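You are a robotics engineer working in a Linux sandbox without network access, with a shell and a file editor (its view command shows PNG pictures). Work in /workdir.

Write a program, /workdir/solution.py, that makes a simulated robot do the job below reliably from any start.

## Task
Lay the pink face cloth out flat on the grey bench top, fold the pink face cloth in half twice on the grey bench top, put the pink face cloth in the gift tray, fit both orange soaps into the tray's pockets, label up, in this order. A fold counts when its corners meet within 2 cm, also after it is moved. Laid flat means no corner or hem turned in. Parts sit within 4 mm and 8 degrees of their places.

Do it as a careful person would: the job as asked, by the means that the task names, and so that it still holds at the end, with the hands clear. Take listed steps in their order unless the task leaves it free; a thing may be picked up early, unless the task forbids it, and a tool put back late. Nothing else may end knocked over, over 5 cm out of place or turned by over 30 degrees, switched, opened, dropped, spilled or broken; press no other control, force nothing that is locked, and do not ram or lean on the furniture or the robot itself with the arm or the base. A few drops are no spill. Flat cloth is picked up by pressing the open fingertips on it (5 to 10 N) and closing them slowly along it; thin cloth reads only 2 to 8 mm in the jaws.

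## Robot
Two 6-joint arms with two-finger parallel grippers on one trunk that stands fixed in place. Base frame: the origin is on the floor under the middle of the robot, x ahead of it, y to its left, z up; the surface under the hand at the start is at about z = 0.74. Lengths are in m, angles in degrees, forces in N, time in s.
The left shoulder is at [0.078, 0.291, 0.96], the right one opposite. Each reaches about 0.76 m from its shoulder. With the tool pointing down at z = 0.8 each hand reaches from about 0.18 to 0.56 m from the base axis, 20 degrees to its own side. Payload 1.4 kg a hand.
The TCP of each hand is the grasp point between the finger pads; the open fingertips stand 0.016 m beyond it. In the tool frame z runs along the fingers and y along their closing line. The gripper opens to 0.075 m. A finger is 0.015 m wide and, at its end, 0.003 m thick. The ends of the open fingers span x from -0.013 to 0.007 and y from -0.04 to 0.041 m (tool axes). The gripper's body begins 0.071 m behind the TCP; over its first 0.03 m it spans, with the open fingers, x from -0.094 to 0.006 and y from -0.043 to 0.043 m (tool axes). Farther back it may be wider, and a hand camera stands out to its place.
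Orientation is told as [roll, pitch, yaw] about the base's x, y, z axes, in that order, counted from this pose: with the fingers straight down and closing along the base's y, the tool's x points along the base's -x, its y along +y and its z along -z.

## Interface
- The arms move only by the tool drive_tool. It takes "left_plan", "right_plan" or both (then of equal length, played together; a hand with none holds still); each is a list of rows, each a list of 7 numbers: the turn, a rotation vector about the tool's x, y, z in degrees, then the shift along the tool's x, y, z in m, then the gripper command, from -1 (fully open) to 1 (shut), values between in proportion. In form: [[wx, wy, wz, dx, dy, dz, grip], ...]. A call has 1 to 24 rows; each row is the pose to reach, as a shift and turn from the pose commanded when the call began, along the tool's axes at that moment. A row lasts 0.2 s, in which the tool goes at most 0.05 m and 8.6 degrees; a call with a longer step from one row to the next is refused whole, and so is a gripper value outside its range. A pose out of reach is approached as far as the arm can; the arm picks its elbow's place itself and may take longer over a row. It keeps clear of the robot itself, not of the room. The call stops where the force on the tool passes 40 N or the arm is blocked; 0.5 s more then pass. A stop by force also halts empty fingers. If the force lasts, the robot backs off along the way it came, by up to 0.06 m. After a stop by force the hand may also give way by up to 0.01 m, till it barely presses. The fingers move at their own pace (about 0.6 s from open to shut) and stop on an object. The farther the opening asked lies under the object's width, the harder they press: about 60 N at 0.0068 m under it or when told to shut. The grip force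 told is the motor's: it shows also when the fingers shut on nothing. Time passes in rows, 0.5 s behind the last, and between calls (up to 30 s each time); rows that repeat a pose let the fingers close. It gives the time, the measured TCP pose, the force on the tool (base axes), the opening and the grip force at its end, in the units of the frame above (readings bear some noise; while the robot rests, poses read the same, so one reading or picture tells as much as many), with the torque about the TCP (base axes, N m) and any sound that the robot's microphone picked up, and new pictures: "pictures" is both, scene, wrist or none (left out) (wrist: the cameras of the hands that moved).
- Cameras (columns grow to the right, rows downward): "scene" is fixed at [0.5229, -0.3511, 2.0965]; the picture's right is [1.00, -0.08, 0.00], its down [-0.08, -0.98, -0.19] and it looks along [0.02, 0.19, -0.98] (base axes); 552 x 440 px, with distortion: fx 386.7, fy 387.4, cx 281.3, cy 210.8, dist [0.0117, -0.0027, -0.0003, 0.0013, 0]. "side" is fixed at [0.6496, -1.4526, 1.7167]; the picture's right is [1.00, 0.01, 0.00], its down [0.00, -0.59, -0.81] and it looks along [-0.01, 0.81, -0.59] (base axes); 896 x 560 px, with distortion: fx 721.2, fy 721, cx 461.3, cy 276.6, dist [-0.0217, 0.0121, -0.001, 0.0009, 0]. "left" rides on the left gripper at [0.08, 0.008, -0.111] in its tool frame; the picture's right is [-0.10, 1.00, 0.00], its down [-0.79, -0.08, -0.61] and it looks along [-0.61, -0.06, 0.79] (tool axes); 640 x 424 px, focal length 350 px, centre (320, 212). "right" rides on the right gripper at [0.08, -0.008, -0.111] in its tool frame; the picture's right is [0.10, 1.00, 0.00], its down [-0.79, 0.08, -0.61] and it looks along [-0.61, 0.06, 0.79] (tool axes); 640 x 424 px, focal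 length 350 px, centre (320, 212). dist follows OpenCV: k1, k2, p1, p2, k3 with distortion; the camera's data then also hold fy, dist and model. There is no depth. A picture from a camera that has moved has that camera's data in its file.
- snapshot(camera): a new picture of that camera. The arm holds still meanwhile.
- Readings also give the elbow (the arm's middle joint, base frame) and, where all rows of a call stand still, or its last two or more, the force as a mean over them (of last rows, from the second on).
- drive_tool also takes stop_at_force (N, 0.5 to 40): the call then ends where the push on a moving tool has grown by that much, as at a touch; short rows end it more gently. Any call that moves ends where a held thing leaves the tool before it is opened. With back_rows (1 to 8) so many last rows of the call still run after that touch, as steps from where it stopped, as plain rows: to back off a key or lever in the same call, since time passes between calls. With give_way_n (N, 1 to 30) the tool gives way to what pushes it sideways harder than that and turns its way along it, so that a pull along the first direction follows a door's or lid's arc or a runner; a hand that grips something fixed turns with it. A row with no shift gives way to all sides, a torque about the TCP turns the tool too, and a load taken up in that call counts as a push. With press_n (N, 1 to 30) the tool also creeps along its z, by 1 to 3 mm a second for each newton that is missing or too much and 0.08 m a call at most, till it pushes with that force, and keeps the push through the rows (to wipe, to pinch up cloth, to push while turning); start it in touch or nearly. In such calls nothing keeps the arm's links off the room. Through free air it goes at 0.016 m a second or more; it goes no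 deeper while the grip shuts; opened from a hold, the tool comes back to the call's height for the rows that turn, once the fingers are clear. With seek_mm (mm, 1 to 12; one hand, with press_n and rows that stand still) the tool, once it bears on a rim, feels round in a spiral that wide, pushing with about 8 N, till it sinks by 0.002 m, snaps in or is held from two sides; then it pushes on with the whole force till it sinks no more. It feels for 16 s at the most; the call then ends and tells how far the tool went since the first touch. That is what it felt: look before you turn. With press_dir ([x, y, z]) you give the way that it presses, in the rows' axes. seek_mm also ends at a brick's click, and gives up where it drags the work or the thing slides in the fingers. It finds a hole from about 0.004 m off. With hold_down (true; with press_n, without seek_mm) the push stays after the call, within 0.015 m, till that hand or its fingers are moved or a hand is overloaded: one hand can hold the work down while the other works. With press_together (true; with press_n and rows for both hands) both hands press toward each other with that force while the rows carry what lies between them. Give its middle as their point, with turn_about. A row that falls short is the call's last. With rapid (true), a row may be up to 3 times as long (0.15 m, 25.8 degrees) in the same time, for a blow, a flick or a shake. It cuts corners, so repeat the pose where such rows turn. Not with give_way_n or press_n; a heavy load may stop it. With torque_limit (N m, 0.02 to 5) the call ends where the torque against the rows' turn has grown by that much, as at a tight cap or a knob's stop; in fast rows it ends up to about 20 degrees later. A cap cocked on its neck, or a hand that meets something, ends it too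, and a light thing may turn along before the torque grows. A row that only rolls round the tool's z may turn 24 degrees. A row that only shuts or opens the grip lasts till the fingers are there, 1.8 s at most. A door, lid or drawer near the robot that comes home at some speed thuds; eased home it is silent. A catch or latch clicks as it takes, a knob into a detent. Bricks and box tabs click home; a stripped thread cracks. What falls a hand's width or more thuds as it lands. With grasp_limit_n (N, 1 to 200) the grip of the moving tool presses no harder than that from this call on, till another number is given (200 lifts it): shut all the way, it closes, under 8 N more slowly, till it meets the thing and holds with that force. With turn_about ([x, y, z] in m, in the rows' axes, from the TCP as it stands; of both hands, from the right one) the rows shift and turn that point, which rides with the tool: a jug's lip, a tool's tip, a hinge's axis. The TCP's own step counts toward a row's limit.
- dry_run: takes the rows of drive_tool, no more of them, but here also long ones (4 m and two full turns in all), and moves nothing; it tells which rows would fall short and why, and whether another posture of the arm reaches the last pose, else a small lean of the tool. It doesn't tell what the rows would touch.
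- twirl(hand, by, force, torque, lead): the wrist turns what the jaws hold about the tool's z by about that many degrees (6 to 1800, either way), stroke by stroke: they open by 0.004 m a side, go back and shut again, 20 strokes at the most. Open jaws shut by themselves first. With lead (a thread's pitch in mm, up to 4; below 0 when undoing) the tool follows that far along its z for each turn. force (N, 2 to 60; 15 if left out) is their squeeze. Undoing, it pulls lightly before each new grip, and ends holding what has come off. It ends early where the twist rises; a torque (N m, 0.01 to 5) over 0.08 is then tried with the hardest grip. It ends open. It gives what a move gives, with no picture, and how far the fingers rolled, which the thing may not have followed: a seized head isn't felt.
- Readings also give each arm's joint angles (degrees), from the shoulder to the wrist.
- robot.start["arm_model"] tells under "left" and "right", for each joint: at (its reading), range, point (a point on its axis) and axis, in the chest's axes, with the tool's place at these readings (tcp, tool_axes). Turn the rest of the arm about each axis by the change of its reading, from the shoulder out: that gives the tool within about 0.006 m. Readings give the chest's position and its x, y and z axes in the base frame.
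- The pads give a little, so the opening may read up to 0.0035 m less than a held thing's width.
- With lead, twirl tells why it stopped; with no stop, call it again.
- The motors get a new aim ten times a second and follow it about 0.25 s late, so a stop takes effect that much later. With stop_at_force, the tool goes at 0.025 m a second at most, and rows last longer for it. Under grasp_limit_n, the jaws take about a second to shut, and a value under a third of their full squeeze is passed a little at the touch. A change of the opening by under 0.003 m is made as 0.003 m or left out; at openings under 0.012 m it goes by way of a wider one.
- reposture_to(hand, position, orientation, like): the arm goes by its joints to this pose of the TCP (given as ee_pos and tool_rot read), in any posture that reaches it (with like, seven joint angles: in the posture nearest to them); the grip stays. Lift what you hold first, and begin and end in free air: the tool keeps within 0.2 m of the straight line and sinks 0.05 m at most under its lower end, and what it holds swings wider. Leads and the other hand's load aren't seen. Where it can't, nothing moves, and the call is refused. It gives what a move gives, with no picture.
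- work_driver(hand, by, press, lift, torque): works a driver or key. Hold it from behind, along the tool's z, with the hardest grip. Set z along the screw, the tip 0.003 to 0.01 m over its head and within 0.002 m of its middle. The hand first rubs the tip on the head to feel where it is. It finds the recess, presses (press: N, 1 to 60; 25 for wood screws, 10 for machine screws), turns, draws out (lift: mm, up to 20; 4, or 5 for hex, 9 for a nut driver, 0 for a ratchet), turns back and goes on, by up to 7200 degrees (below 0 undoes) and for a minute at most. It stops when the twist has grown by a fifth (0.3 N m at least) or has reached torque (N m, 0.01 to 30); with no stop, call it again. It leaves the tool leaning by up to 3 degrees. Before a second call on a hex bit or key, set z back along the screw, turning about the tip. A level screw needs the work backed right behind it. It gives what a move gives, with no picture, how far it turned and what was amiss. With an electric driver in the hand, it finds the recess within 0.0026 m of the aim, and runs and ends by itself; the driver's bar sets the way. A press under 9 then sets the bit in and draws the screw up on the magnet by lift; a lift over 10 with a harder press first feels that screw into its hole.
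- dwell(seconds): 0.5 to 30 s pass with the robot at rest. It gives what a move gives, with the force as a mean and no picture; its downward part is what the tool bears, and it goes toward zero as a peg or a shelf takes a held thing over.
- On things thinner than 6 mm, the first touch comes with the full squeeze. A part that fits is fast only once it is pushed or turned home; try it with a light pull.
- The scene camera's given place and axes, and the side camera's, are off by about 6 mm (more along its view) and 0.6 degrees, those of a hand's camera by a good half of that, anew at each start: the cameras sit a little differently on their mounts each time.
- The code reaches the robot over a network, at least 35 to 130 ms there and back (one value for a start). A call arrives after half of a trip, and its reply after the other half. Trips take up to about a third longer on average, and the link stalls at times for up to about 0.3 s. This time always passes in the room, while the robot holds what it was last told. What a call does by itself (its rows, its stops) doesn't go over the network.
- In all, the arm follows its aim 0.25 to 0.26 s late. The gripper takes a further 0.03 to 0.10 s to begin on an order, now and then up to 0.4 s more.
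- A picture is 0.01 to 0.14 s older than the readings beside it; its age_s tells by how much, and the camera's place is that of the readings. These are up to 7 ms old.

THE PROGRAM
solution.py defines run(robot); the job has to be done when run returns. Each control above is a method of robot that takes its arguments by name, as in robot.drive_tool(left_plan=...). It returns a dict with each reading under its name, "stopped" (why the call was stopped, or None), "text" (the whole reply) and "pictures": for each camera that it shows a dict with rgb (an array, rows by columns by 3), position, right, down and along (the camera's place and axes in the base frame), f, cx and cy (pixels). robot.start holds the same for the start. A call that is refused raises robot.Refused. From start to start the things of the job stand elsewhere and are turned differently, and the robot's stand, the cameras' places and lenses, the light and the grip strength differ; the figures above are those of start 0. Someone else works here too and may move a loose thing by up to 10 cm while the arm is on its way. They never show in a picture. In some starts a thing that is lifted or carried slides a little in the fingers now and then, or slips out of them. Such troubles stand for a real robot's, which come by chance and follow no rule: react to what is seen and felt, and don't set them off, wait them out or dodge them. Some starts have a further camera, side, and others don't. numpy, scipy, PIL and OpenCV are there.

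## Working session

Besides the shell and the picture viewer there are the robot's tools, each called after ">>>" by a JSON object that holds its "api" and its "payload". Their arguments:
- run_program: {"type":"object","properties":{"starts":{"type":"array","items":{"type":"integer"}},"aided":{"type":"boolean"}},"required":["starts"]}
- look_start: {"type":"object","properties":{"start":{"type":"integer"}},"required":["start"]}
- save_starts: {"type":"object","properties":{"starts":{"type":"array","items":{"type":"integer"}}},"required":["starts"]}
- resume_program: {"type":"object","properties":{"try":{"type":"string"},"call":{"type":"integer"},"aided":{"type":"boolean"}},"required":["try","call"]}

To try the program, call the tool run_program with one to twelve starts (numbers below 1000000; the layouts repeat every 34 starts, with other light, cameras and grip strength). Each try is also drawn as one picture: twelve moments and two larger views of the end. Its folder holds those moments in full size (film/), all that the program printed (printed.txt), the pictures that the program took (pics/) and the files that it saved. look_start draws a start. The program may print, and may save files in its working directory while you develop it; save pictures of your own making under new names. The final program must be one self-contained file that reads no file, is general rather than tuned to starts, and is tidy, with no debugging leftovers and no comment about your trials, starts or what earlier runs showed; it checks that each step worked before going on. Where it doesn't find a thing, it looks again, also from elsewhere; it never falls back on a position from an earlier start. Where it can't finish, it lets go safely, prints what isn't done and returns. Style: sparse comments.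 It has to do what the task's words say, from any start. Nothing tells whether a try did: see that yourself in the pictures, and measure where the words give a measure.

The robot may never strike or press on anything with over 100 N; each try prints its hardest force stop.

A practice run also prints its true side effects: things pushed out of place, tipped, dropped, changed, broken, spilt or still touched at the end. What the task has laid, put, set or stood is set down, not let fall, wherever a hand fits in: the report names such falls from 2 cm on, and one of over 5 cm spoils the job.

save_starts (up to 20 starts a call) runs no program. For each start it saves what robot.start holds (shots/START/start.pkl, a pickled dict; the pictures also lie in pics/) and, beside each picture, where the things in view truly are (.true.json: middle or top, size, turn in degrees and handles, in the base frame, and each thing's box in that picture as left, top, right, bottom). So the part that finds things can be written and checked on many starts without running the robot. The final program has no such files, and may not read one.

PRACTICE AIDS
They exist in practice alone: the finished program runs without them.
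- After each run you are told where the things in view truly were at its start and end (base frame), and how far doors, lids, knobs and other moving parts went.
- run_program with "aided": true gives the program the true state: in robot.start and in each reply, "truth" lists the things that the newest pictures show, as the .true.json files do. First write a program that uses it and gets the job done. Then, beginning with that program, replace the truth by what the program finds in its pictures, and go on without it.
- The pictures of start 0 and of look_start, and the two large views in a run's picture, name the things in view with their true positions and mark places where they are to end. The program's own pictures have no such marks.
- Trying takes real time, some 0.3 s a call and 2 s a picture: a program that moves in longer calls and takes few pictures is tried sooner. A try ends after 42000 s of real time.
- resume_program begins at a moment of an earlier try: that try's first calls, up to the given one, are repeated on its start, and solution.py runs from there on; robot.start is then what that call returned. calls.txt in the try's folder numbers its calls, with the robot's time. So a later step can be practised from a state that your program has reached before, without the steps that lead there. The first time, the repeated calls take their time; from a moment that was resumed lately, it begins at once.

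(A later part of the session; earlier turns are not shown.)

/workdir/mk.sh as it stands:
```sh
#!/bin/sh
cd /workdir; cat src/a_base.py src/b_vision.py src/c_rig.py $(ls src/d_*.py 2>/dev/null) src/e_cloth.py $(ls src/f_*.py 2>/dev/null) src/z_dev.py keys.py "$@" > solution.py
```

```bash
cd /workdir; cat src/c_rig.py src/z_dev.py src/x13.py keys.py; cat sm.sh; cat fake.py
```

```text
# ---------------------------------------------------------------- motion

class Arm:
    """What one arm was told, what it is meant to do, and how it lags."""

    def __init__(self, pose, width):
        self.sent = self.goal = pose
        self.width = width
        self.adrift = False
        self.side = np.zeros(6)
        self.lead = np.array([-FRICTION, FRICTION])
        self.mounts = []
        self.grey = None


class Rig:
    """Moves the hands through absolute poses, leading each joint by its friction."""

    def __init__(self, robot):
        self.robot = robot
        self.reply = robot.start
        self.scene = None, None
        self.has_side = 'side' in self.reply.get('pictures', {})
        self.arms = {h: Arm(self.pose(h), 0.0 if self.squeeze(h) > 3 else self.width(h)) for h in HANDS}
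        for hand in HANDS:
            if hand in self.reply.get('pictures', {}):
                self.hand_view(hand)

    def pose(self, hand):
        R = Rot.from_euler('xyz', self.reply[hand + '_tool_rot'], degrees=True).as_matrix() @ DOWN
        return np.array(self.reply[hand + '_ee_pos'], float), R

    def width(self, hand):
        return self.reply[hand + '_width']

    def squeeze(self, hand):
        return self.reply[hand + '_finger_force']

    def aims(self, hand, poses, push):
        arm = self.arms[hand]
        before, aims = inverse(hand, *arm.goal), []
        for p, R, width in poses:
            q = inverse(hand, p, R)
            if q is not None and before is not None:
                arm.side = np.clip(arm.side + (q - before) / math.radians(0.25), -1, 1)
                lead = arm.lead.mean(0) + arm.side * (arm.lead[1] - arm.lead[0]) / 2
                if push:
                    lead = lead - push * forward(hand, q)[2][2] / STIFFNESS
                p, R, _ = forward(hand, q + lead)
            aims.append((p, R, width))
            before = q
        return aims

    @staticmethod
    def subdivide(starts, paths, step, degrees):
        rows, now = {h: [] for h in paths}, dict(starts)
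        for stops in zip(*paths.values()):
            legs, count = {}, 1
            for hand, stop in zip(paths, stops):
                p0, R0, w0 = now[hand]
                now[hand] = p, R, w = [old if new is None else new for old, new in zip(now[hand], stop)]
                legs[hand] = p0, R0, w0, p - p0, turn_between(R0, R), w - w0
                count = max(count, math.ceil(norm(p - p0) / step - 1e-6),
                            math.ceil(math.degrees(norm(legs[hand][4])) / degrees - 1e-6))
            for hand, (p0, R0, w0, dp, dr, dw) in legs.items():
                rows[hand] += [(p0 + f * dp, R0 @ turn_of(f * dr), w0 + f * dw)
                               for f in np.arange(1, count + 1) / count]
        return rows

    def plans(self, rows):
        plans = {}
        for hand, poses in rows.items():
            (p0, R0), before = self.arms[hand].sent, np.zeros(3)
            plan = plans[hand + '_plan'] = []
            for p, R, width in poses:
                turn = np.degrees(turn_between(R0, R))
                before = min((turn, turn - 360 * unit(turn)), key=lambda t: norm(t - before))
                plan.append(np.r_[before, R0.T @ (p - p0), np.clip(round(1 - 2 * width / SPAN, 4), -1, 1)].tolist())
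        return plans

    def feasible(self, rows):
        sparse = {h: r[::-math.ceil(len(r) / 24)][::-1] for h, r in rows.items()}
        text = self.robot.dry_run(**self.plans(sparse))['text']
        if 'fall short' in text: log('  | DRY', text[:200])  #DEV
        return 'fall short' not in text

    def move(self, paths, step=0.03, push=0.0, hold=0, check=False, pictures=None, **options):
        """Play paths of (position, orientation, opening), None keeping a value; True if not cut short."""
        arms = {h: self.arms[h] for h in paths}
        sides = {h: a.side for h, a in arms.items()}
        pace = 3 if options.get('rapid') else 1
        poses = self.subdivide({h: (*a.goal, a.width) for h, a in arms.items()}, paths, step, 7.5 * pace)
        aims = {h: self.aims(h, poses[h], push) for h in arms}
        rows = self.subdivide({h: (*a.sent, a.width) for h, a in arms.items()}, aims, 0.049 * pace, 8.4 * pace)
        if check and not self.feasible(rows):
            for hand, arm in arms.items():
                arm.side = sides[hand]
            return False
        rows = {h: r + r[-1:] * hold for h, r in rows.items()}
        left = len(next(iter(rows.values())))
        while left:
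            done = min(left, 24)
            extra = {'pictures': pictures} if pictures and done == left else {}
            self.reply = self.robot.drive_tool(**self.plans({h: r[:done] for h, r in rows.items()}),
                                               **options, **extra)
            dev_reply(self.reply)  #DEV
            short = re.findall(r'out of reach.*?row (\d+).*?short by ([\d.]+) m', self.reply['text'])
            if short:
                done = min(int(row) for row, _ in short)
            for hand, arm in arms.items():
                *arm.sent, arm.width = rows[hand][done - 1]
                arm.adrift |= bool(short)
            if self.reply['stopped'] or any(float(by) > 0.003 for _, by in short):
                for hand, arm in arms.items():
                    arm.goal, arm.side = self.pose(hand), np.zeros(6)
                    if self.reply['stopped']:
                        arm.sent = arm.goal
                return False
            rows, left = {h: r[done:] for h, r in rows.items()}, left - done
        for hand, arm in arms.items():
            arm.goal = poses[hand][-1][:2]
        return True

    def stay(self, hands, rows=1, **options):
        return self.move({h: [(None, None, None)] * rows for h in hands}, **options)

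    def grip(self, hands, width, **options):
        return self.move({h: [(None, None, width)] for h in hands}, **options)

    def travel(self, goals, width=None, then=None, **options):
        """Go to poses through free air along the joints' own arcs, and on through `then`."""
        paths = {}
        for hand, goal in goals.items():
            q0, q1 = inverse(hand, *self.arms[hand].goal), inverse(hand, *goal)
            paths[hand] = [(*goal, width)] if q0 is None else (q0, q1)
        count = 1
        for hand, ends in paths.items():
            if len(ends) == 2:
                (p0, R0), (p1, R1) = self.arms[hand].goal, goals[hand]
                count = max(count, math.ceil(norm(p1 - p0) / 0.037),
                            math.ceil(math.degrees(norm(turn_between(R0, R1))) / 7))
        for hand, ends in paths.items():
            if len(ends) == 2:
                floor = min(self.arms[hand].goal[0][2], goals[hand][0][2])
                steps = [forward(hand, ends[0] + (ends[1] - ends[0]) * k / count)[:2] for k in range(1, count + 1)]
                paths[hand] = [(np.r_[p[:2], max(p[2], floor)], R, width) for p, R in steps]
            else:
                paths[hand] = ends * count
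            paths[hand] += then[hand] if then else []
        return self.move(paths, step=0.044, check=True, **options)

    def settle(self, hands, within=0.002, tries=3, **options):
        """Work off what the joints' friction has left of the error."""
        for _ in range(tries):
            astray = []
            for hand in hands:
                arm, now = self.arms[hand], self.pose(hand)
                if norm(now[0] - arm.goal[0]) < within and norm(turn_between(now[1], arm.goal[1])) < 0.02:
                    continue
                wanted, reached = inverse(hand, *arm.goal), inverse(hand, *now)
                if wanted is None or reached is None:
                    continue
                astray.append(hand)
                for j, error in enumerate(wanted - reached):
                    if abs(error) > math.radians(0.07):
                        if abs(arm.side[j]) > 0.9:
                            arm.lead[int(arm.side[j] > 0), j] += 0.9 * error
                        arm.side[j] = math.copysign(1, error)
                arm.lead = np.clip(arm.lead, np.array([-FRICTION, FRICTION]) - 0.025,
                                   np.array([-FRICTION, FRICTION]) + 0.025)
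            if not astray:
                break
            self.stay(hands, 2, **options)

    def rise(self, hands, height, width=None):
        """Straight up until the fingertips are that high."""
        paths = {}
        for hand in hands:
            p, R = self.arms[hand].goal
            end = tips(p, R)
            if end[2] < BENCH + height - 0.002:
                paths[hand] = [(*leaning(hand, end[:2], height, R), width)]
        return self.move(paths) if paths else True

    def park(self, hands=HANDS):
        """Out of the way at the sides, with open fingers."""
        goals = {}
        for hand in hands:
            R = tool(55 * SIGN[hand])
            goal = over((0.21, 0.53 * SIGN[hand]), 0.17, R), R
            if norm(self.arms[hand].goal[0] - goal[0]) > 0.01:
                goals[hand] = goal
        self.rise(goals, 0.1)
        if goals and not self.travel(goals, SPAN):
            for hand in goals:
                self.arms[hand].adrift = True
        for hand, (p, R) in goals.items():
            arm = self.arms[hand]
            if arm.adrift:
                rpy = Rot.from_matrix(R @ DOWN).as_euler('xyz', degrees=True)
                try:
                    self.reply = self.robot.reposture_to(hand=hand, position=p.tolist(), orientation=rpy.tolist())
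                except self.robot.Refused:
                    continue
                dev_show(self, hand, 'reposture')  #DEV
                arm.sent = arm.goal = self.pose(hand) if self.reply['stopped'] else (p, R)
                arm.side, arm.adrift = np.zeros(6), False

    def hand_view(self, hand):
        """The hand camera's picture in the last reply, placed by the fingertips that it shows."""
        if hand not in self.reply.get('pictures', {}):
            self.stay([hand], pictures='wrist')
        arm, view = self.arms[hand], View(self.reply['pictures'][hand])
        p, R = self.pose(hand)
        if self.width(hand) > 0.035 and self.squeeze(hand) < 2:
            error = view.mount_error(p, R, self.width(hand))
            if error is not None:
                arm.mounts.append(error)
        if arm.mounts:
            view.at = view.at + R @ np.median(arm.mounts, 0)
        view.hide_gripper(p, R, self.width(hand))
        view.balance()
        return view

    def fixed_view(self, camera='scene'):
        reply = self.robot.snapshot(camera=camera)
        dev_reply(reply)  #DEV
        view = View(reply['pictures'][camera])
        ahead = [[0.3, -0.3, BENCH], [0.75, -0.3, BENCH], [0.75, 0.35, BENCH], [0.3, 0.35, BENCH]]
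        region = cv2.fillConvexPoly(np.zeros_like(view.seen), view.pixels(ahead).astype(np.int32), 1)
        view.balance(region > 0)
        return view

    def outlooks(self):
        """Views of the bench: the scene camera's first, then those from elsewhere."""
        self.park()
        if self.scene[0] is not self.reply:
            self.scene = self.reply, self.fixed_view()
        yield self.scene[1]
        yield self.fixed_view()
        if self.has_side:
            yield self.fixed_view('side')
        for y in (0.25, 0.0):
            for hand in HANDS:
                R = tool(0, 55)
                if self.travel({hand: leaning(hand, (0.4, y * SIGN[hand]), 0.4, R)}, hold=1, pictures='wrist'):
                    view = self.hand_view(hand)
                    self.park()
                    yield view

    def search(self, finder, what):
        for view in self.outlooks():
            found = finder(view)
            if found:
                return found
        raise Failed(f'{what} is not to be seen')
import time, traceback
np.set_printoptions(precision=3, suppress=True, linewidth=220)
LOG = open('log.txt', 'w'); T0 = time.time(); TRUTH = {}; NOW = [0]; VAR = {}
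def log(*a): print(*a, file=LOG, flush=True)
def dev_reply(r):
    NOW[0] = r.get('time_s', NOW[0])
    soaps = []
    for t in r.get('truth') or []:
        TRUTH[t['name']] = t
        if 'guest soap' in t['name']: soaps.append(t)
    if soaps: TRUTH['soaps'] = soaps
    extra = [l for l in r['text'].split('\n') if l.startswith(('stopped', 'left hand', 'right hand', 'sound', 'heard'))]
    if extra: log('  |', str(extra)[:230])
def dev_show(rig, hands, tag):
    for h in ([hands] if isinstance(hands, str) else hands):
        p, R = rig.pose(h); L = rig.reply
        log(f"  {tag:7s} t={L['time_s']:.0f} {h[0]} p={p} e={((p - rig.arms[h].goal[0]) * 1000).round(1)} rot={np.round(L[h + '_tool_rot'])} F={np.round(L.get(h + '_mean force', L[h + '_wrist_force']))} w={L[h + '_width']} ff={L[h + '_finger_force']}")
def dev_side(rig):
    try: dev_reply(rig.robot.snapshot(camera='side'))
    except Exception: pass
def dev_outline(o):
    c = TRUTH.get('pink face cloth'); s = ''
    if c:
        oc = np.array(c['own_corners']); s = f"open={c['lies_open']} top={c['top_z']} oc={oc.round(3).tolist()}"
    log(f"LOOK t={NOW[0]:.0f}/{time.time() - T0:.0f} area={o.area / CLOTH ** 2:.2f} angles={[round(k.angle) for k in o.corners]} {s}")
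def dev_gaps(tag, u, v):
    c = TRUTH.get('pink face cloth')
    if not c: return
    oc = np.array(c['own_corners']); B = np.array([u, v])
    log('GAPS', tag, ' '.join(f"{i}-{j}:{((B @ (oc[i, :2] - oc[j, :2])) * 1000).round().astype(int).tolist()}" for i, j in ((1, 0), (2, 3), (0, 3), (1, 2))), 'z', ((oc[:, 2] - BENCH) * 1000).round().astype(int).tolist(), 'max', round(1000 * max(norm(a[:2] - b[:2]) for a in oc for b in oc)))
def which(robot):
    k = np.array(robot.start['pictures']['scene']['position'])
    return min(KEYS, key=lambda i: np.linalg.norm(KEYS[i] - k))

def dev_pose(pose): return f"{(pose[0] * 1000).round(1)} {Rot.from_matrix(pose[1]).as_euler('xyz', degrees=True).round(1)}".replace('  ', ' ')
def dev_misfit():
    t = TRUTH.get('wooden gift tray')
    if not t: return ''
    tray = level_pose(t['centre'], 0.772, t['yaw'])
    fits = [(misfit(level_pose(s['centre'], s['centre'][2], s['yaw']), tray, k), s['tilt']) for s in TRUTH.get('soaps', []) for k in (0, 1)]
    return ' '.join(f"true {(f[0][0] * 1000).round(1)} {f[0][1]:.0f} {f[1]}" for f in fits if norm(f[0][0][:2]) < 0.04) + f" tray {t['centre'][:2]} {t['yaw']}"

STARTS=[2,3,12,19,22,26,5,9,10,8,4,33]
def main(robot):
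    dev_reply(robot.start); n=which(robot); i=STARTS.index(n) if n in STARTS else 0
    VAR.update(k=i, attempts=10, corner=[15,15,-15][i%3], soap_attempts=3,
               o=[0.008,0.012][i%2], skew=[0.0,0.008][i//2%2], past=0.005,
               d2=0.033, s2=0.065, lean2=13, past2=0.003, u2=0.007,
               d3=[0.03,0.04][i//2%2], lean3=[40,50][i//6],
               down=[[(0.09,0.125),(0.08,0.095),(0.04,0.055),(0.01,0.028),(0,0.017)],[(0.14,0.15),(0.135,0.12),(0.09,0.09),(0.045,0.055),(0.01,0.028),(0,0.017)]][i%2])
    VAR.update([dict(slide=0.065,top=0.145,topx=0.0),dict(slide=0.045,top=0.145,topx=0.02),dict(slide=0.0,top=0.11,topx=0.08)][i//4])
    log('VAR',{k:v for k,v in VAR.items() if k in('corner','o','skew','d3','lean3','slide')})
    rig=Rig(robot); job=Cloth(rig)
    for _ in range(2):
        o=job.spread(); q,u,v=job.frame_of(o)
        job.first_fold(o); o=job.look(); dev_gaps('fold1',u,v)
        if o.area<0.58*CLOTH**2: break
    else: return
    for _ in range(2):
        job.second_fold(o); o=job.look(); dev_gaps('fold2',u,v)
        if o.area<0.34*CLOTH**2: break
    else: return
    for _ in range(2):
        job.stow(o); o=job.look(); a=bearing(job.tray[0]-base_of('right'))+35; w=heading(a+wrap(bearing(job.tray[1][:,0])-a,90)); dev_gaps('stow',-left_of(w),w)
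        d=o.centre-points_of(job.tray,BED)[:2]; log('off centre',d@-left_of(w),d@w)
        if norm(d)<0.1: break
    else: return
    Soaps(rig).fill(); job.look(); dev_gaps('end',-left_of(w),w)
def run(robot):
    try: main(robot)
    except Exception: log('  | EXC',traceback.format_exc()[-500:])
KEYS= {0: [0.5229, -0.3511, 2.0965], 1: [0.714, -0.3639, 2.1057], 2: [0.797, -0.1178, 2.093], 3: [0.4942, 0.3049, 2.0258], 4: [0.6223, -0.3479, 2.1127], 5: [0.4034, -0.0348, 2.1077], 6: [0.5946, 0.2754, 2.0359], 7: [0.5277, 0.2607, 2.0621], 8: [0.7397, -0.2101, 2.1163], 9: [0.6429, -0.1826, 2.1044], 10: [0.7607, 0.1437, 2.0873], 11: [0.8035, 0.1129, 2.0745], 12: [0.7441, -0.4067, 2.0466], 13: [0.3264, -0.0575, 2.0821], 14: [0.7221, 0.1651, 2.0787], 15: [0.4911, -0.2925, 2.0989], 16: [0.6945, -0.3607, 2.138], 17: [0.5243, -0.3061, 2.1474], 18: [0.1679, 0.4354, 2.1281], 19: [0.8094, 0.187, 2.0704], 20: [0.43, -0.2379, 2.1285], 21: [0.7866, 0.2136, 2.0382], 22: [0.6829, 0.2871, 2.0397], 23: [0.7053, 0.2442, 2.0534], 24: [0.7151, 0.3512, 2.0177], 25: [0.1763, 0.2641, 2.0189], 26: [0.6223, 0.2111, 2.0816], 27: [0.5901, 0.2713, 2.0471], 28: [0.7445, -0.4944, 2.0152], 29: [0.3325, 0.0525, 2.1316], 30: [0.454, 0.0749, 2.1238], 31: [0.2004, -0.1664, 2.0695], 32: [0.5699, -0.2863, 2.107], 33: [0.4721, 0.2937, 2.0472]}
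r=$1; shift
for n in "$@"; do echo == $n; grep -h "^VAR\|LOOK\|GAPS\|  |\|PULL\|LAY\|None\|Failed\|off centre\|^NOTE" runs/${r}_start$n/log.txt | sed 's/ top=.*//; s/LOOK //' | tr -d "'" | cut -c1-${W:-170}; done
# dry check: kinematic robot with a painted flat cloth
import pickle,json,sys,numpy as np,cv2
G={}; exec(open('solution.py').read(),G); globals().update({k:v for k,v in G.items() if not k.startswith('__')})
class Fake:
    class Refused(Exception): pass
    def __init__(s,n):
        s.start=pickle.load(open(f'shots/{n}/start.pkl','rb')); s.start['truth']=json.load(open(f'shots/{n}/pics/000_scene.true.json'))['things']; s.st=dict(s.start); s.looks=0
        s.polys=[None,[(.54,.28),(.30,.27),(.29,.02),(.46,.04),(.53,.15)],[(.555,.273),(.29,.273),(.29,.008),(.555,.008)],[(.44,.273),(.305,.273),(.305,.008),(.44,.008)],[(.44,.273),(.305,.273),(.305,.14),(.44,.14)]]
        v=View(s.start['pictures']['scene']); v.balance(); o=find_cloth(v); s.polys[0]=o.points; t=find_tray(v); G['find_tray']=lambda view:t
    def paint(s,cam):
        cam=dict(cam); im=np.full(cam['rgb'].shape,150,np.uint8); P=np.array(s.polys[min(max(s.looks-1,0),4)]); P=np.vstack([np.linspace(a,b,30) for a,b in zip(P,np.roll(P,-1,0))])
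        cv2.fillPoly(im,[np.clip(View(cam).pixels(np.c_[P,np.full(len(P),0.743)]),-5000,5000).astype(np.int32)],(220,160,162)); cam['rgb']=im; return cam
    def drive_tool(s,**k):
        s.st=dict(s.st); s.st['text']=''; s.st['pictures']={}
        for h in('left','right'):
            if h+'_plan' in k:
                rows=np.array(k[h+'_plan']); assert len(rows)<=24
                assert np.linalg.norm(np.diff(np.vstack([np.zeros(3),rows[:,3:6]]),axis=0),axis=1).max()<=0.05
                R=Rot.from_euler('xyz',s.st[h+'_tool_rot'],degrees=True).as_matrix()@DOWN; r=rows[-1]
                p=np.array(s.st[h+'_ee_pos'])+R@r[3:6]; R=R@Rot.from_rotvec(r[:3],degrees=True).as_matrix()
                s.st[h+'_ee_pos']=list(p); s.st[h+'_tool_rot']=list(Rot.from_matrix(R@DOWN).as_euler('xyz',degrees=True))
                s.st[h+'_width']=max(0.003,(1-r[6])/2*SPAN); s.st[h+'_finger_force']=50*(r[6]==1)
                if k.get('pictures'):
                    g=SIGN[h]; A=np.array([[-0.10*g,1,0],[-.79,-.08*g,-.61],[-.61,-.06*g,.79]])@R.T
                    s.st['pictures'][h]=s.paint(dict(s.start['pictures'][h],position=p+R@[0.08,0.008*g,-0.111],right=A[0],down=A[1],along=A[2]))
        s.st['time_s']+=0.2*len(rows)+0.6
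        return s.st
    def dry_run(s,**k):
        assert all(len(v)<=24 for v in k.values()); return dict(text='every row is in reach')
    def snapshot(s,camera):
        s.looks+=camera=='scene'; return dict(truth=s.start['truth'],text='',pictures={camera:s.paint(s.start['pictures'][camera])})
for n in map(int,sys.argv[1:]):
    f=Fake(n); G['run'](f); print(n,f.st['time_s'])
```

```bash
cd /workdir; sed -i 's/\.max()<=0.05$/.max()<=(0.15 if k.get("rapid") else 0.05)/' fake.py; ./mk.sh src/x13.py; python3 fake.py 4; grep -n "EXC" -A8 log.txt | head -20; cat t10.py; cat src/d_things.py | head -120
```

```text
4 173.80000000000004
# which move would be chosen on saved scene pictures
import glob,json,re,sys,time,pickle
G={}; exec(open('solution.py').read(),G); globals().update({k:v for k,v in G.items() if not k.startswith('__')})
from mont import mont
from geo import ortho
VAR.update(corner=15); ims=[]
for a in sys.argv[2:]:
    n,k=a.split(':'); d=f'runs/{sys.argv[1]}_start{n}/pics/'; cam=json.load(open(d+'000_scene.json')); im=cv2.imread(d+k+'_scene.png'); v=View(dict(cam,rgb=im[...,::-1])); v.balance(); o=find_cloth(v)
    job=Cloth(None); t=time.time(); m=next(job.moves(o)); c=(0.42,0.14); res=0.54/240; I=ortho(cam,im,c,0.27,res,0.743)
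    P=lambda xy:(int(120-(xy[1]-c[1])/res),int(120-(xy[0]-c[0])/res))
    if m[0].__name__=='drag': cv2.arrowedLine(I,P(m[2].mark),P(m[3]),(255,0,0),2); txt='drag'
    else:
        for h,s in m[1].items():
            cv2.line(I,P(s.start-0.022*s.R[:2,1]),P(s.start+0.022*s.R[:2,1]),(255,0,0) if h=='left' else (0,160,0),2); cv2.circle(I,P(s.start+0.08*s.R[:2,0]-0.11*s.R[:2,2]),3,(255,0,0) if h=='left' else (0,160,0),-1)
        txt=' '.join(f"{math.degrees(math.acos(-s.R[2,2])):.0f}" for s in m[1].values())
    cv2.putText(I,a+' '+txt+f' {time.time()-t:.1f}s',(3,16),0,0.5,(0,0,255),1); ims.append(I)
mont(ims,8,'v/m0.png')

# ---------------------------------------------------------------- the tray and the soaps

# The tray's frame lies at the middle of its rim, x toward the pockets; a soap's at its centre, x lengthwise.
TRAY = np.array([0.134, 0.103, 0.032])
WALL, DIVIDER = 0.006, 0.069
BED = np.array([-0.031, 0, -0.027])
POCKETS = np.array([[0.1, 0.0462, -0.003], [0.1, -0.0462, -0.003]])
LIP, POCKET_DEPTH = np.array([0.022, 0.0277, 0]), 0.008
SOAP, ROUND, BAND = np.array([0.026, 0.02, 0.01]), 0.0018, 0.0143
CUBE = np.array([[x, y, z] for x in (1, -1) for y in (1, -1) for z in (1, -1)])
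BRIGHT, WARM, WOODEN = np.array([[0.4, 0.4, 0.4], [1, 0, -1], [1, 1, -1]])


def level_pose(xy, z, yaw):
    return np.array([xy[0], xy[1], z]), rz(math.radians(yaw))


def points_of(pose, points):
    return pose[0] + np.asarray(points, float) @ pose[1].T


def within(frame, pose):
    """A pose as told in another's frame."""
    return frame[1].T @ (pose[0] - frame[0]), frame[1].T @ pose[1]


def carried(frame, pose):
    return frame[0] + frame[1] @ pose[0], frame[1] @ pose[1]


def tray_edges():
    """Edges as (start, end, the way across them, the colour that is lost on crossing)."""
    x, y = TRAY[:2] - WALL / 2
    bars = [((-x, y, 0), (x, y, 0)), ((x, y, 0), (x, -y, 0)), ((x, -y, 0), (-x, -y, 0)),
            ((-x, -y, 0), (-x, y, 0)), ((DIVIDER, y, 0), (DIVIDER, -y, 0))]
    edges = []
    for a, b in np.array(bars):
        run = unit(b - a) * WALL
        for out in (np.cross(run, UP), np.cross(UP, run)):
            edges.append((a + run + out / 2, b - run + out / 2, out, WOODEN))
    for pocket, side in itertools.product(POCKETS, ((1, 0, 0), (-1, 0, 0), (0, 1, 0), (0, -1, 0))):
        middle, run = pocket + side * LIP, 0.9 * np.cross(side, UP) * LIP
        edges.append((middle - run, middle + run, -np.array(side), BRIGHT))
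    return edges


def soap_edges(eye):
    """The edges of a soap that are seen from `eye`, a point in its frame."""
    x, y, z = np.eye(3)
    core, edges = SOAP - ROUND, []
    faces = [s * axis for axis in (z, y, x) for s in (1, -1)]
    shown = [face @ eye > abs(face) @ SOAP + 0.05 * norm(eye) for face in faces]
    for i, face in enumerate(faces):
        for j, other in enumerate(faces):
            if not shown[i] or face @ other or shown[j] and i > 0:
                continue
            run, axis = np.cross(face, other), (face + other) * core
            out = unit(face + other) if shown[j] else unit(np.cross(run, eye - axis))
            middle, end = axis + ROUND * out * np.sign(out @ (face + other)), abs(run) @ core
            spans = [(-end, -BAND - 0.001), (BAND + 0.001, end)] if run @ x else [(-end, end)]
            if shown[j]:
                spans = [(0.002 - BAND, BAND - 0.002)] if run @ x else spans
            edges += [(middle + a * run, middle + b * run, other, BRIGHT if shown[j] else WARM) for a, b in spans]
        if shown[i] and not face @ x:
            run = np.cross(face, x) * core
            edges += [(face * SOAP + s * BAND * x - run, face * SOAP + s * BAND * x + run, -s * x, WARM)
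                      for s in (1, -1)]
    return edges


def fit_edges(view, edges, pose, doubt, step, blurs):
    """Pull a pose, known to `doubt` (shifts, turns), onto the picture's edges: (share of them found, pose)."""
    rows = [(a + f * (b - a), unit(b - a), unit(out), colour) for a, b, out, colour in edges
            for f in np.linspace(0, 1, int(norm(b - a) / step) + 2)]
    points, tangents, outs, colours = map(np.array, zip(*rows))
    image = cv2.GaussianBlur(view.rgb / view.grey.astype(np.float32), (0, 0), 0.7)
    prior = np.diag(1 / np.r_[doubt[:3], np.radians(doubt[3:])] ** 2)
    x = np.zeros(6)

    def moved(x):
        return pose[0] + x[:3], turn_of(x[3:]) @ pose[1]

    def project(x, offset=0):
        return view.pixels(points_of(moved(x), points + offset))

    def drops(at, normal, offsets):
        uv = (at[:, None] + offsets[:, None] * normal[:, None]).astype(np.float32)
        gap = (1.2 * normal[:, None]).astype(np.float32)
        before, after = (cv2.remap(image, uv + s * gap, None, cv2.INTER_LINEAR) for s in (-1, 1))
        seen = np.minimum(*(cv2.remap(view.seen, uv + 2 * s * gap, None, cv2.INTER_NEAREST) for s in (-1, 1)))
        return np.maximum(((before - after) * colours[:, None]).sum(-1), 0) * seen, seen

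    for blur in blurs:
        at = project(x)
        normal = (project(x, 1e-3 * tangents) - at)[:, ::-1] * [1, -1]
        normal *= np.sign((normal * (project(x, 1e-3 * outs) - at)).sum(1, keepdims=True))
        normal /= np.linalg.norm(normal, axis=1, keepdims=True) + 1e-9
        offsets = np.arange(-2 * blur - 1, 2 * blur + 1.1, 0.5)
        pull = drops(at, normal, offsets)[0] ** 3 * np.exp(-0.5 * (offsets / blur) ** 2)
        shift = pull @ offsets / (pull.sum(1) + 1e-9)
        weight = np.minimum(np.cbrt(pull.max(1)) / 0.15, 1) ** 2 / (blur ** 2 + 2 * shift ** 2) / 4
        J = np.stack([((project(x + d) - at) * normal).sum(1) / 1e-4 for d in 1e-4 * np.eye(6)], 1)
        x += np.linalg.solve(J.T * weight @ J + prior, J.T @ (weight * shift) * 1.3 - prior @ x)
    drop, seen = drops(project(x), normal, np.zeros(1))
    return float(np.minimum(drop / 0.12, 1).sum() / max(seen.sum(), 0.25 * len(seen))), moved(x)


def fit_tray(view, pose, doubt, blurs=(8, 6, 5, 4, 3, 3, 2, 2, 1.5, 1.5, 1.5)):
    return fit_edges(view, tray_edges(), pose, doubt, 0.003, blurs)


def fit_soap(view, pose, doubt, blurs=(8, 6, 5, 4, 3, 3, 2, 2)):
    for stage in (blurs, (2, 1.5, 1.5, 1.5)):
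        edges = soap_edges(pose[1].T @ (view.at - pose[0]))
        if not edges:
            return 0.0, pose
        score, pose = fit_edges(view, edges, pose, doubt, 0.0012, stage)
    return score, pose
```

View /workdir/v/m0.png

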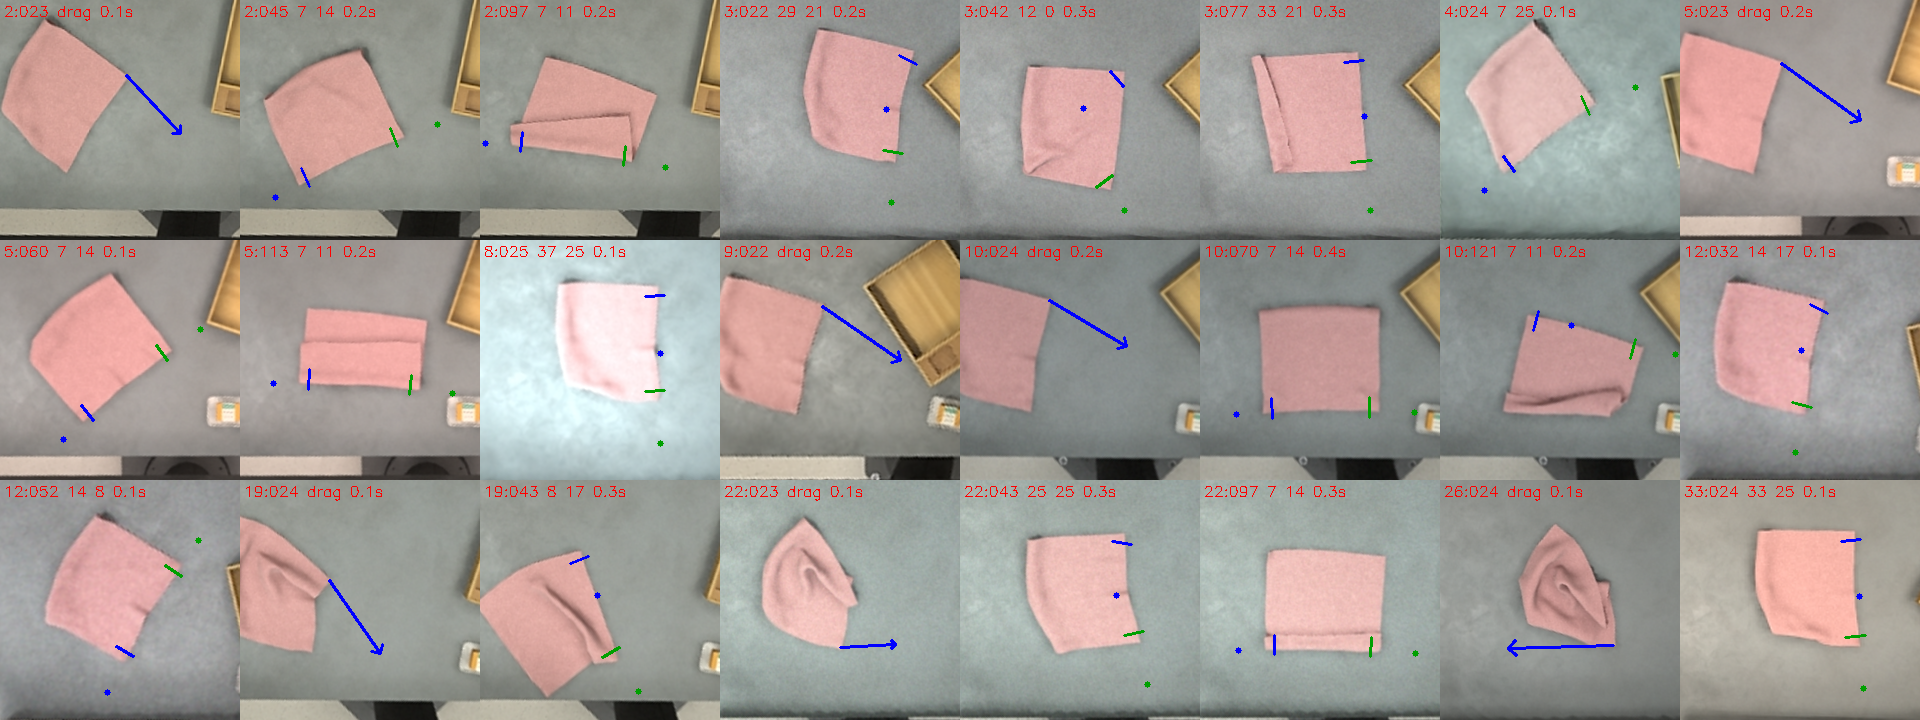

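>>> {"api": "run_program", "payload": {"starts": [2,3,12,19,22,26,5,9,10,8,4,33], "aided": true}}

```text
start 2: the program ran to its end; ended at 287 s after 192 calls; force stops 0; side effects: none; picture: runs/014_start2/film.png
truly, at the start (base frame, m): pink face cloth middle [0.692, 0.328, 0.758], its own corners [[0.685, 0.354, 0.743], [0.561, 0.329, 0.745], [0.607, 0.318, 0.764], [0.762, 0.249, 0.743]], 36% lying open; grey bench top top [0.595, -0.13, 0.74], turned -90.0 degrees; gift tray top [0.57, -0.204, 0.745], turned 169.0 degrees; wooden gift tray middle [0.54, -0.198, 0.756], turned 169.0 degrees; lemongrass guest soap middle [0.282, -0.236, 0.754], turned -97.0 degrees; lemongrass guest soap middle [0.273, -0.313, 0.754], turned -97.0 degrees; white soap tray middle [0.277, -0.274, 0.744], turned -97.0 degrees
truly, at the end (base frame, m): pink face cloth middle [0.582, -0.174, 0.76], its own corners [[0.67, -0.138, 0.752], [0.653, -0.133, 0.777], [0.662, -0.141, 0.759], [0.652, -0.157, 0.774]], 26% lying open; grey bench top top [0.595, -0.13, 0.74], turned -90.0 degrees; gift tray top [0.57, -0.204, 0.745], turned 169.0 degrees; wooden gift tray middle [0.54, -0.198, 0.756], turned 169.0 degrees; lemongrass guest soap middle [0.433, -0.224, 0.771], turned -100.0 degrees; lemongrass guest soap middle [0.276, -0.321, 0.754], turned -101.0 degrees; white soap tray middle [0.277, -0.274, 0.744], turned -97.0 degrees

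start 3: the program ran to its end; ended at 153 s after 106 calls; force stops 0; side effects: none; picture: runs/014_start3/film.png
truly, at the start (base frame, m): pink face cloth middle [0.609, 0.209, 0.757], its own corners [[0.583, 0.229, 0.743], [0.484, 0.196, 0.745], [0.522, 0.184, 0.76], [0.68, 0.132, 0.744]], 36% lying open; grey bench top top [0.545, -0.18, 0.74], turned -90.0 degrees; gift tray top [0.497, -0.19, 0.745], turned -136.0 degrees; wooden gift tray middle [0.475, -0.211, 0.756], turned -136.0 degrees; lemongrass guest soap middle [0.235, -0.256, 0.754], turned -84.0 degrees; lemongrass guest soap middle [0.244, -0.333, 0.754], turned -84.0 degrees; white soap tray middle [0.24, -0.295, 0.744], turned -84.0 degrees
truly, at the end (base frame, m): pink face cloth middle [0.391, 0.211, 0.749], its own corners [[0.341, 0.263, 0.743], [0.324, 0.273, 0.771], [0.491, 0.097, 0.754], [0.523, 0.203, 0.744]], 57% lying open; grey bench top top [0.545, -0.18, 0.74], turned -90.0 degrees; gift tray top [0.497, -0.19, 0.745], turned -136.0 degrees; wooden gift tray middle [0.475, -0.211, 0.756], turned -136.0 degrees; lemongrass guest soap middle [0.235, -0.256, 0.754], turned -84.0 degrees; lemongrass guest soap middle [0.244, -0.333, 0.754], turned -84.0 degrees; white soap tray middle [0.24, -0.295, 0.744], turned -84.0 degrees

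start 12: the program ran to its end; ended at 368 s after 241 calls; force stops 0; side effects: none; picture: runs/014_start12/film.png
truly, at the start (base frame, m): pink face cloth middle [0.586, 0.335, 0.757], its own corners [[0.568, 0.353, 0.743], [0.461, 0.325, 0.745], [0.501, 0.309, 0.765], [0.659, 0.258, 0.744]], 37% lying open; grey bench top top [0.545, -0.08, 0.74], turned -90.0 degrees; gift tray top [0.424, -0.212, 0.745], turned -77.0 degrees; wooden gift tray middle [0.431, -0.242, 0.756], turned -77.0 degrees; lemongrass guest soap middle [0.242, -0.153, 0.754], turned -98.0 degrees; lemongrass guest soap middle [0.231, -0.231, 0.754], turned -98.0 degrees; white soap tray middle [0.236, -0.192, 0.744], turned -98.0 degrees
truly, at the end (base frame, m): pink face cloth middle [0.462, -0.153, 0.768], its own corners [[0.524, -0.208, 0.783], [0.538, -0.107, 0.743], [0.538, -0.102, 0.752], [0.497, -0.22, 0.786]], 27% lying open; grey bench top top [0.545, -0.08, 0.74], turned -90.0 degrees; gift tray top [0.424, -0.212, 0.745], turned -77.0 degrees; wooden gift tray middle [0.431, -0.242, 0.756], turned -77.0 degrees; lemongrass guest soap middle [0.498, -0.33, 0.771], turned -167.0 degrees; lemongrass guest soap middle [0.408, -0.35, 0.771], turned -167.0 degrees; white soap tray middle [0.236, -0.192, 0.744], turned -98.0 degrees

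start 19: the program ran to its end; ended at 316 s after 205 calls; force stops 1, the hardest at 40 N; side effects: none; picture: runs/014_start19/film.png
truly, at the start (base frame, m): pink face cloth middle [0.591, 0.442, 0.758], its own corners [[0.572, 0.466, 0.743], [0.465, 0.441, 0.745], [0.5, 0.43, 0.762], [0.657, 0.361, 0.743]], 37% lying open; grey bench top top [0.595, -0.03, 0.74], turned -90.0 degrees; gift tray top [0.479, -0.28, 0.745], turned 72.0 degrees; wooden gift tray middle [0.488, -0.251, 0.756], turned 72.0 degrees; lemongrass guest soap middle [0.292, -0.131, 0.754], turned -100.0 degrees; lemongrass guest soap middle [0.278, -0.208, 0.754], turned -100.0 degrees; white soap tray middle [0.285, -0.17, 0.744], turned -100.0 degrees
truly, at the end (base frame, m): pink face cloth middle [0.482, -0.258, 0.763], its own corners [[0.566, -0.218, 0.753], [0.543, -0.227, 0.787], [0.56, -0.22, 0.773], [0.546, -0.196, 0.778]], 25% lying open; grey bench top top [0.595, -0.03, 0.74], turned -90.0 degrees; gift tray top [0.479, -0.28, 0.745], turned 72.0 degrees; wooden gift tray middle [0.489, -0.25, 0.756], turned 72.0 degrees; lemongrass guest soap middle [0.476, -0.141, 0.771], turned -18.0 degrees; lemongrass guest soap middle [0.564, -0.17, 0.771], turned 162.0 degrees; white soap tray middle [0.285, -0.17, 0.744], turned -100.0 degrees

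start 22: the program ran to its end; ended at 306 s after 215 calls; force stops 0; side effects: none; picture: runs/014_start22/film.png
truly, at the start (base frame, m): pink face cloth middle [0.577, 0.281, 0.757], its own corners [[0.554, 0.291, 0.743], [0.449, 0.281, 0.745], [0.486, 0.268, 0.76], [0.64, 0.197, 0.743]], 36% lying open; grey bench top top [0.545, -0.13, 0.74], turned -90.0 degrees; gift tray top [0.484, -0.338, 0.745], turned 144.0 degrees; wooden gift tray middle [0.459, -0.32, 0.756], turned 144.0 degrees; lemongrass guest soap middle [0.24, -0.231, 0.754], turned -90.0 degrees; lemongrass guest soap middle [0.24, -0.309, 0.754], turned -90.0 degrees; white soap tray middle [0.24, -0.27, 0.744], turned -90.0 degrees
truly, at the end (base frame, m): pink face cloth middle [0.499, -0.334, 0.766], its own corners [[0.57, -0.335, 0.748], [0.577, -0.321, 0.779], [0.583, -0.313, 0.753], [0.575, -0.311, 0.749]], 22% lying open; grey bench top top [0.545, -0.13, 0.74], turned -90.0 degrees; gift tray top [0.484, -0.338, 0.745], turned 144.0 degrees; wooden gift tray middle [0.458, -0.32, 0.756], turned 144.0 degrees; lemongrass guest soap middle [0.351, -0.299, 0.771], turned -126.0 degrees; lemongrass guest soap middle [0.215, -0.312, 0.757], turned -89.0 degrees; white soap tray middle [0.24, -0.27, 0.744], turned -90.0 degrees

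start 26: the program ran to its end; ended at 370 s after 217 calls; force stops 0; side effects: none; picture: runs/014_start26/film.png
truly, at the start (base frame, m): pink face cloth middle [0.571, 0.231, 0.758], its own corners [[0.551, 0.254, 0.743], [0.446, 0.227, 0.745], [0.48, 0.222, 0.762], [0.642, 0.149, 0.743]], 35% lying open; grey bench top top [0.545, -0.18, 0.74], turned -90.0 degrees; gift tray top [0.415, -0.39, 0.745], turned 76.0 degrees; wooden gift tray middle [0.422, -0.36, 0.756], turned 76.0 degrees; lemongrass guest soap middle [0.237, -0.279, 0.754], turned -95.0 degrees; lemongrass guest soap middle [0.231, -0.356, 0.754], turned -95.0 degrees; white soap tray middle [0.234, -0.317, 0.744], turned -95.0 degrees
truly, at the end (base frame, m): pink face cloth middle [0.467, 0.186, 0.753], its own corners [[0.524, 0.256, 0.753], [0.537, 0.246, 0.743], [0.533, 0.223, 0.762], [0.549, 0.22, 0.747]], 28% lying open; grey bench top top [0.545, -0.18, 0.74], turned -90.0 degrees; gift tray top [0.415, -0.39, 0.745], turned 76.0 degrees; wooden gift tray middle [0.422, -0.36, 0.756], turned 76.0 degrees; lemongrass guest soap middle [0.237, -0.279, 0.754], turned -95.0 degrees; lemongrass guest soap middle [0.231, -0.356, 0.754], turned -95.0 degrees; white soap tray middle [0.234, -0.317, 0.744], turned -95.0 degrees

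start 5: the program ran to its end; ended at 254 s after 174 calls; force stops 0; side effects: none; picture: runs/014_start5/film.png
truly, at the start (base frame, m): pink face cloth middle [0.594, 0.407, 0.757], its own corners [[0.586, 0.433, 0.743], [0.467, 0.4, 0.745], [0.505, 0.36, 0.759], [0.668, 0.336, 0.743]], 39% lying open; grey bench top top [0.595, -0.03, 0.74], turned -90.0 degrees; gift tray top [0.557, -0.186, 0.745], turned -109.0 degrees; wooden gift tray middle [0.547, -0.215, 0.756], turned -109.0 degrees; lemongrass guest soap middle [0.295, -0.103, 0.754], turned -91.0 degrees; lemongrass guest soap middle [0.294, -0.181, 0.754], turned -91.0 degrees; white soap tray middle [0.295, -0.142, 0.744], turned -91.0 degrees
truly, at the end (base frame, m): pink face cloth middle [0.563, -0.179, 0.762], its own corners [[0.643, -0.152, 0.748], [0.625, -0.128, 0.748], [0.644, -0.134, 0.753], [0.632, -0.126, 0.765]], 26% lying open; grey bench top top [0.595, -0.03, 0.74], turned -90.0 degrees; gift tray top [0.556, -0.186, 0.745], turned -109.0 degrees; wooden gift tray middle [0.546, -0.215, 0.756], turned -109.0 degrees; lemongrass guest soap middle [0.557, -0.325, 0.771], turned 161.0 degrees; lemongrass guest soap middle [0.47, -0.296, 0.771], turned 162.0 degrees; white soap tray middle [0.295, -0.142, 0.744], turned -91.0 degrees

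start 9: the program ran to its end; ended at 397 s after 286 calls; force stops 1, the hardest at 44 N; side effects: none; picture: runs/014_start9/film.png
truly, at the start (base frame, m): pink face cloth middle [0.583, 0.406, 0.758], its own corners [[0.58, 0.433, 0.743], [0.454, 0.407, 0.745], [0.494, 0.385, 0.762], [0.651, 0.328, 0.743]], 37% lying open; grey bench top top [0.595, -0.03, 0.74], turned -90.0 degrees; gift tray top [0.553, -0.059, 0.745], turned -146.0 degrees; wooden gift tray middle [0.527, -0.076, 0.756], turned -146.0 degrees; lemongrass guest soap middle [0.293, -0.106, 0.754], turned -103.0 degrees; lemongrass guest soap middle [0.276, -0.182, 0.754], turned -103.0 degrees; white soap tray middle [0.285, -0.144, 0.744], turned -103.0 degrees
truly, at the end (base frame, m): pink face cloth middle [0.576, -0.039, 0.772], its own corners [[0.637, -0.004, 0.779], [0.638, 0.014, 0.794], [0.652, -0.019, 0.807], [0.647, -0.032, 0.815]], 21% lying open; gift tray top [0.553, -0.059, 0.745], turned -146.0 degrees; wooden gift tray middle [0.527, -0.077, 0.756], turned -146.0 degrees; lemongrass guest soap middle [0.47, -0.172, 0.771], turned -55.0 degrees; lemongrass guest soap middle [0.42, -0.095, 0.771], turned -56.0 degrees; white soap tray middle [0.285, -0.144, 0.744], turned -103.0 degrees

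start 10: the program ran to its end; ended at 291 s after 193 calls; force stops 0; side effects: none; picture: runs/014_start10/film.png
truly, at the start (base frame, m): pink face cloth middle [0.613, 0.449, 0.758], its own corners [[0.604, 0.473, 0.743], [0.485, 0.457, 0.745], [0.521, 0.416, 0.761], [0.678, 0.367, 0.743]], 39% lying open; grey bench top top [0.595, -0.03, 0.74], turned -90.0 degrees; gift tray top [0.557, -0.184, 0.745], turned -140.0 degrees; wooden gift tray middle [0.534, -0.204, 0.756], turned -140.0 degrees; lemongrass guest soap middle [0.284, -0.128, 0.754], turned -98.0 degrees; lemongrass guest soap middle [0.274, -0.206, 0.754], turned -98.0 degrees; white soap tray middle [0.279, -0.167, 0.744], turned -98.0 degrees
truly, at the end (base frame, m): pink face cloth middle [0.584, -0.144, 0.764], its own corners [[0.667, -0.169, 0.752], [0.677, -0.119, 0.765], [0.671, -0.117, 0.778], [0.635, -0.194, 0.782]], 29% lying open; grey bench top top [0.595, -0.03, 0.74], turned -90.0 degrees; gift tray top [0.557, -0.184, 0.745], turned -140.0 degrees; wooden gift tray middle [0.533, -0.204, 0.756], turned -140.0 degrees; lemongrass guest soap middle [0.485, -0.304, 0.771], turned -50.0 degrees; lemongrass guest soap middle [0.427, -0.233, 0.771], turned -50.0 degrees; white soap tray middle [0.279, -0.167, 0.744], turned -98.0 degrees

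start 8: the program ran to its end; ended at 204 s after 144 calls; force stops 0; side effects: none; picture: runs/014_start8/film.png
truly, at the start (base frame, m): pink face cloth middle [0.598, 0.228, 0.756], its own corners [[0.598, 0.267, 0.743], [0.469, 0.212, 0.75], [0.531, 0.127, 0.745], [0.693, 0.175, 0.744]], 43% lying open; grey bench top top [0.545, -0.18, 0.74], turned -90.0 degrees; gift tray top [0.481, -0.342, 0.745], turned 159.0 degrees; wooden gift tray middle [0.452, -0.33, 0.756], turned 159.0 degrees; lemongrass guest soap middle [0.235, -0.284, 0.754], turned -98.0 degrees; lemongrass guest soap middle [0.224, -0.362, 0.754], turned -98.0 degrees; white soap tray middle [0.23, -0.323, 0.744], turned -98.0 degrees
truly, at the end (base frame, m): pink face cloth middle [0.445, 0.134, 0.747], its own corners [[0.498, 0.235, 0.745], [0.319, 0.252, 0.748], [0.321, 0.001, 0.743], [0.581, 0.014, 0.743]], 85% lying open; grey bench top top [0.545, -0.18, 0.74], turned -90.0 degrees; gift tray top [0.481, -0.342, 0.745], turned 159.0 degrees; wooden gift tray middle [0.452, -0.33, 0.756], turned 159.0 degrees; lemongrass guest soap middle [0.235, -0.284, 0.754], turned -98.0 degrees; lemongrass guest soap middle [0.224, -0.362, 0.754], turned -98.0 degrees; white soap tray middle [0.23, -0.323, 0.744], turned -98.0 degrees

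start 4: the program ran to its end; ended at 240 s after 164 calls; force stops 1, the hardest at 40 N; side effects: none; picture: runs/014_start4/film.png
truly, at the start (base frame, m): pink face cloth middle [0.625, 0.208, 0.755], its own corners [[0.624, 0.242, 0.742], [0.502, 0.247, 0.746], [0.527, 0.112, 0.743], [0.686, 0.118, 0.743]], 48% lying open; grey bench top top [0.545, -0.18, 0.74], turned -90.0 degrees; gift tray top [0.438, -0.208, 0.745], turned -79.0 degrees; wooden gift tray middle [0.444, -0.238, 0.756], turned -79.0 degrees; lemongrass guest soap middle [0.237, -0.267, 0.754], turned -87.0 degrees; lemongrass guest soap middle [0.241, -0.345, 0.754], turned -87.0 degrees; white soap tray middle [0.239, -0.306, 0.744], turned -87.0 degrees
truly, at the end (base frame, m): pink face cloth middle [0.451, -0.179, 0.764], its own corners [[0.511, -0.229, 0.748], [0.524, -0.211, 0.753], [0.512, -0.249, 0.748], [0.507, -0.246, 0.759]], 24% lying open; grey bench top top [0.545, -0.18, 0.74], turned -90.0 degrees; gift tray top [0.437, -0.207, 0.745], turned -79.0 degrees; wooden gift tray middle [0.444, -0.238, 0.756], turned -79.0 degrees; lemongrass guest soap middle [0.418, -0.346, 0.771], turned -169.0 degrees; lemongrass guest soap middle [0.509, -0.327, 0.771], turned -169.0 degrees; white soap tray middle [0.239, -0.306, 0.744], turned -87.0 degrees

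start 33: the program ran to its end; ended at 174 s after 116 calls; force stops 0; side effects: none; picture: runs/014_start33/film.png
truly, at the start (base frame, m): pink face cloth middle [0.558, 0.271, 0.756], its own corners [[0.548, 0.295, 0.743], [0.43, 0.263, 0.745], [0.481, 0.191, 0.752], [0.643, 0.202, 0.743]], 40% lying open; grey bench top top [0.545, -0.13, 0.74], turned -90.0 degrees; gift tray top [0.461, -0.246, 0.745], turned -119.0 degrees; wooden gift tray middle [0.445, -0.273, 0.756], turned -119.0 degrees; lemongrass guest soap middle [0.232, -0.236, 0.754], turned -103.0 degrees; lemongrass guest soap middle [0.214, -0.312, 0.754], turned -103.0 degrees; white soap tray middle [0.223, -0.274, 0.744], turned -103.0 degrees
truly, at the end (base frame, m): pink face cloth middle [0.494, 0.219, 0.752], its own corners [[0.555, 0.274, 0.758], [0.559, 0.279, 0.746], [0.525, 0.301, 0.752], [0.547, 0.294, 0.746]], 29% lying open; grey bench top top [0.545, -0.13, 0.74], turned -90.0 degrees; gift tray top [0.461, -0.246, 0.745], turned -119.0 degrees; wooden gift tray middle [0.445, -0.273, 0.756], turned -119.0 degrees; lemongrass guest soap middle [0.232, -0.236, 0.754], turned -103.0 degrees; lemongrass guest soap middle [0.214, -0.312, 0.754], turned -103.0 degrees; white soap tray middle [0.223, -0.274, 0.744], turned -103.0 degrees
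```

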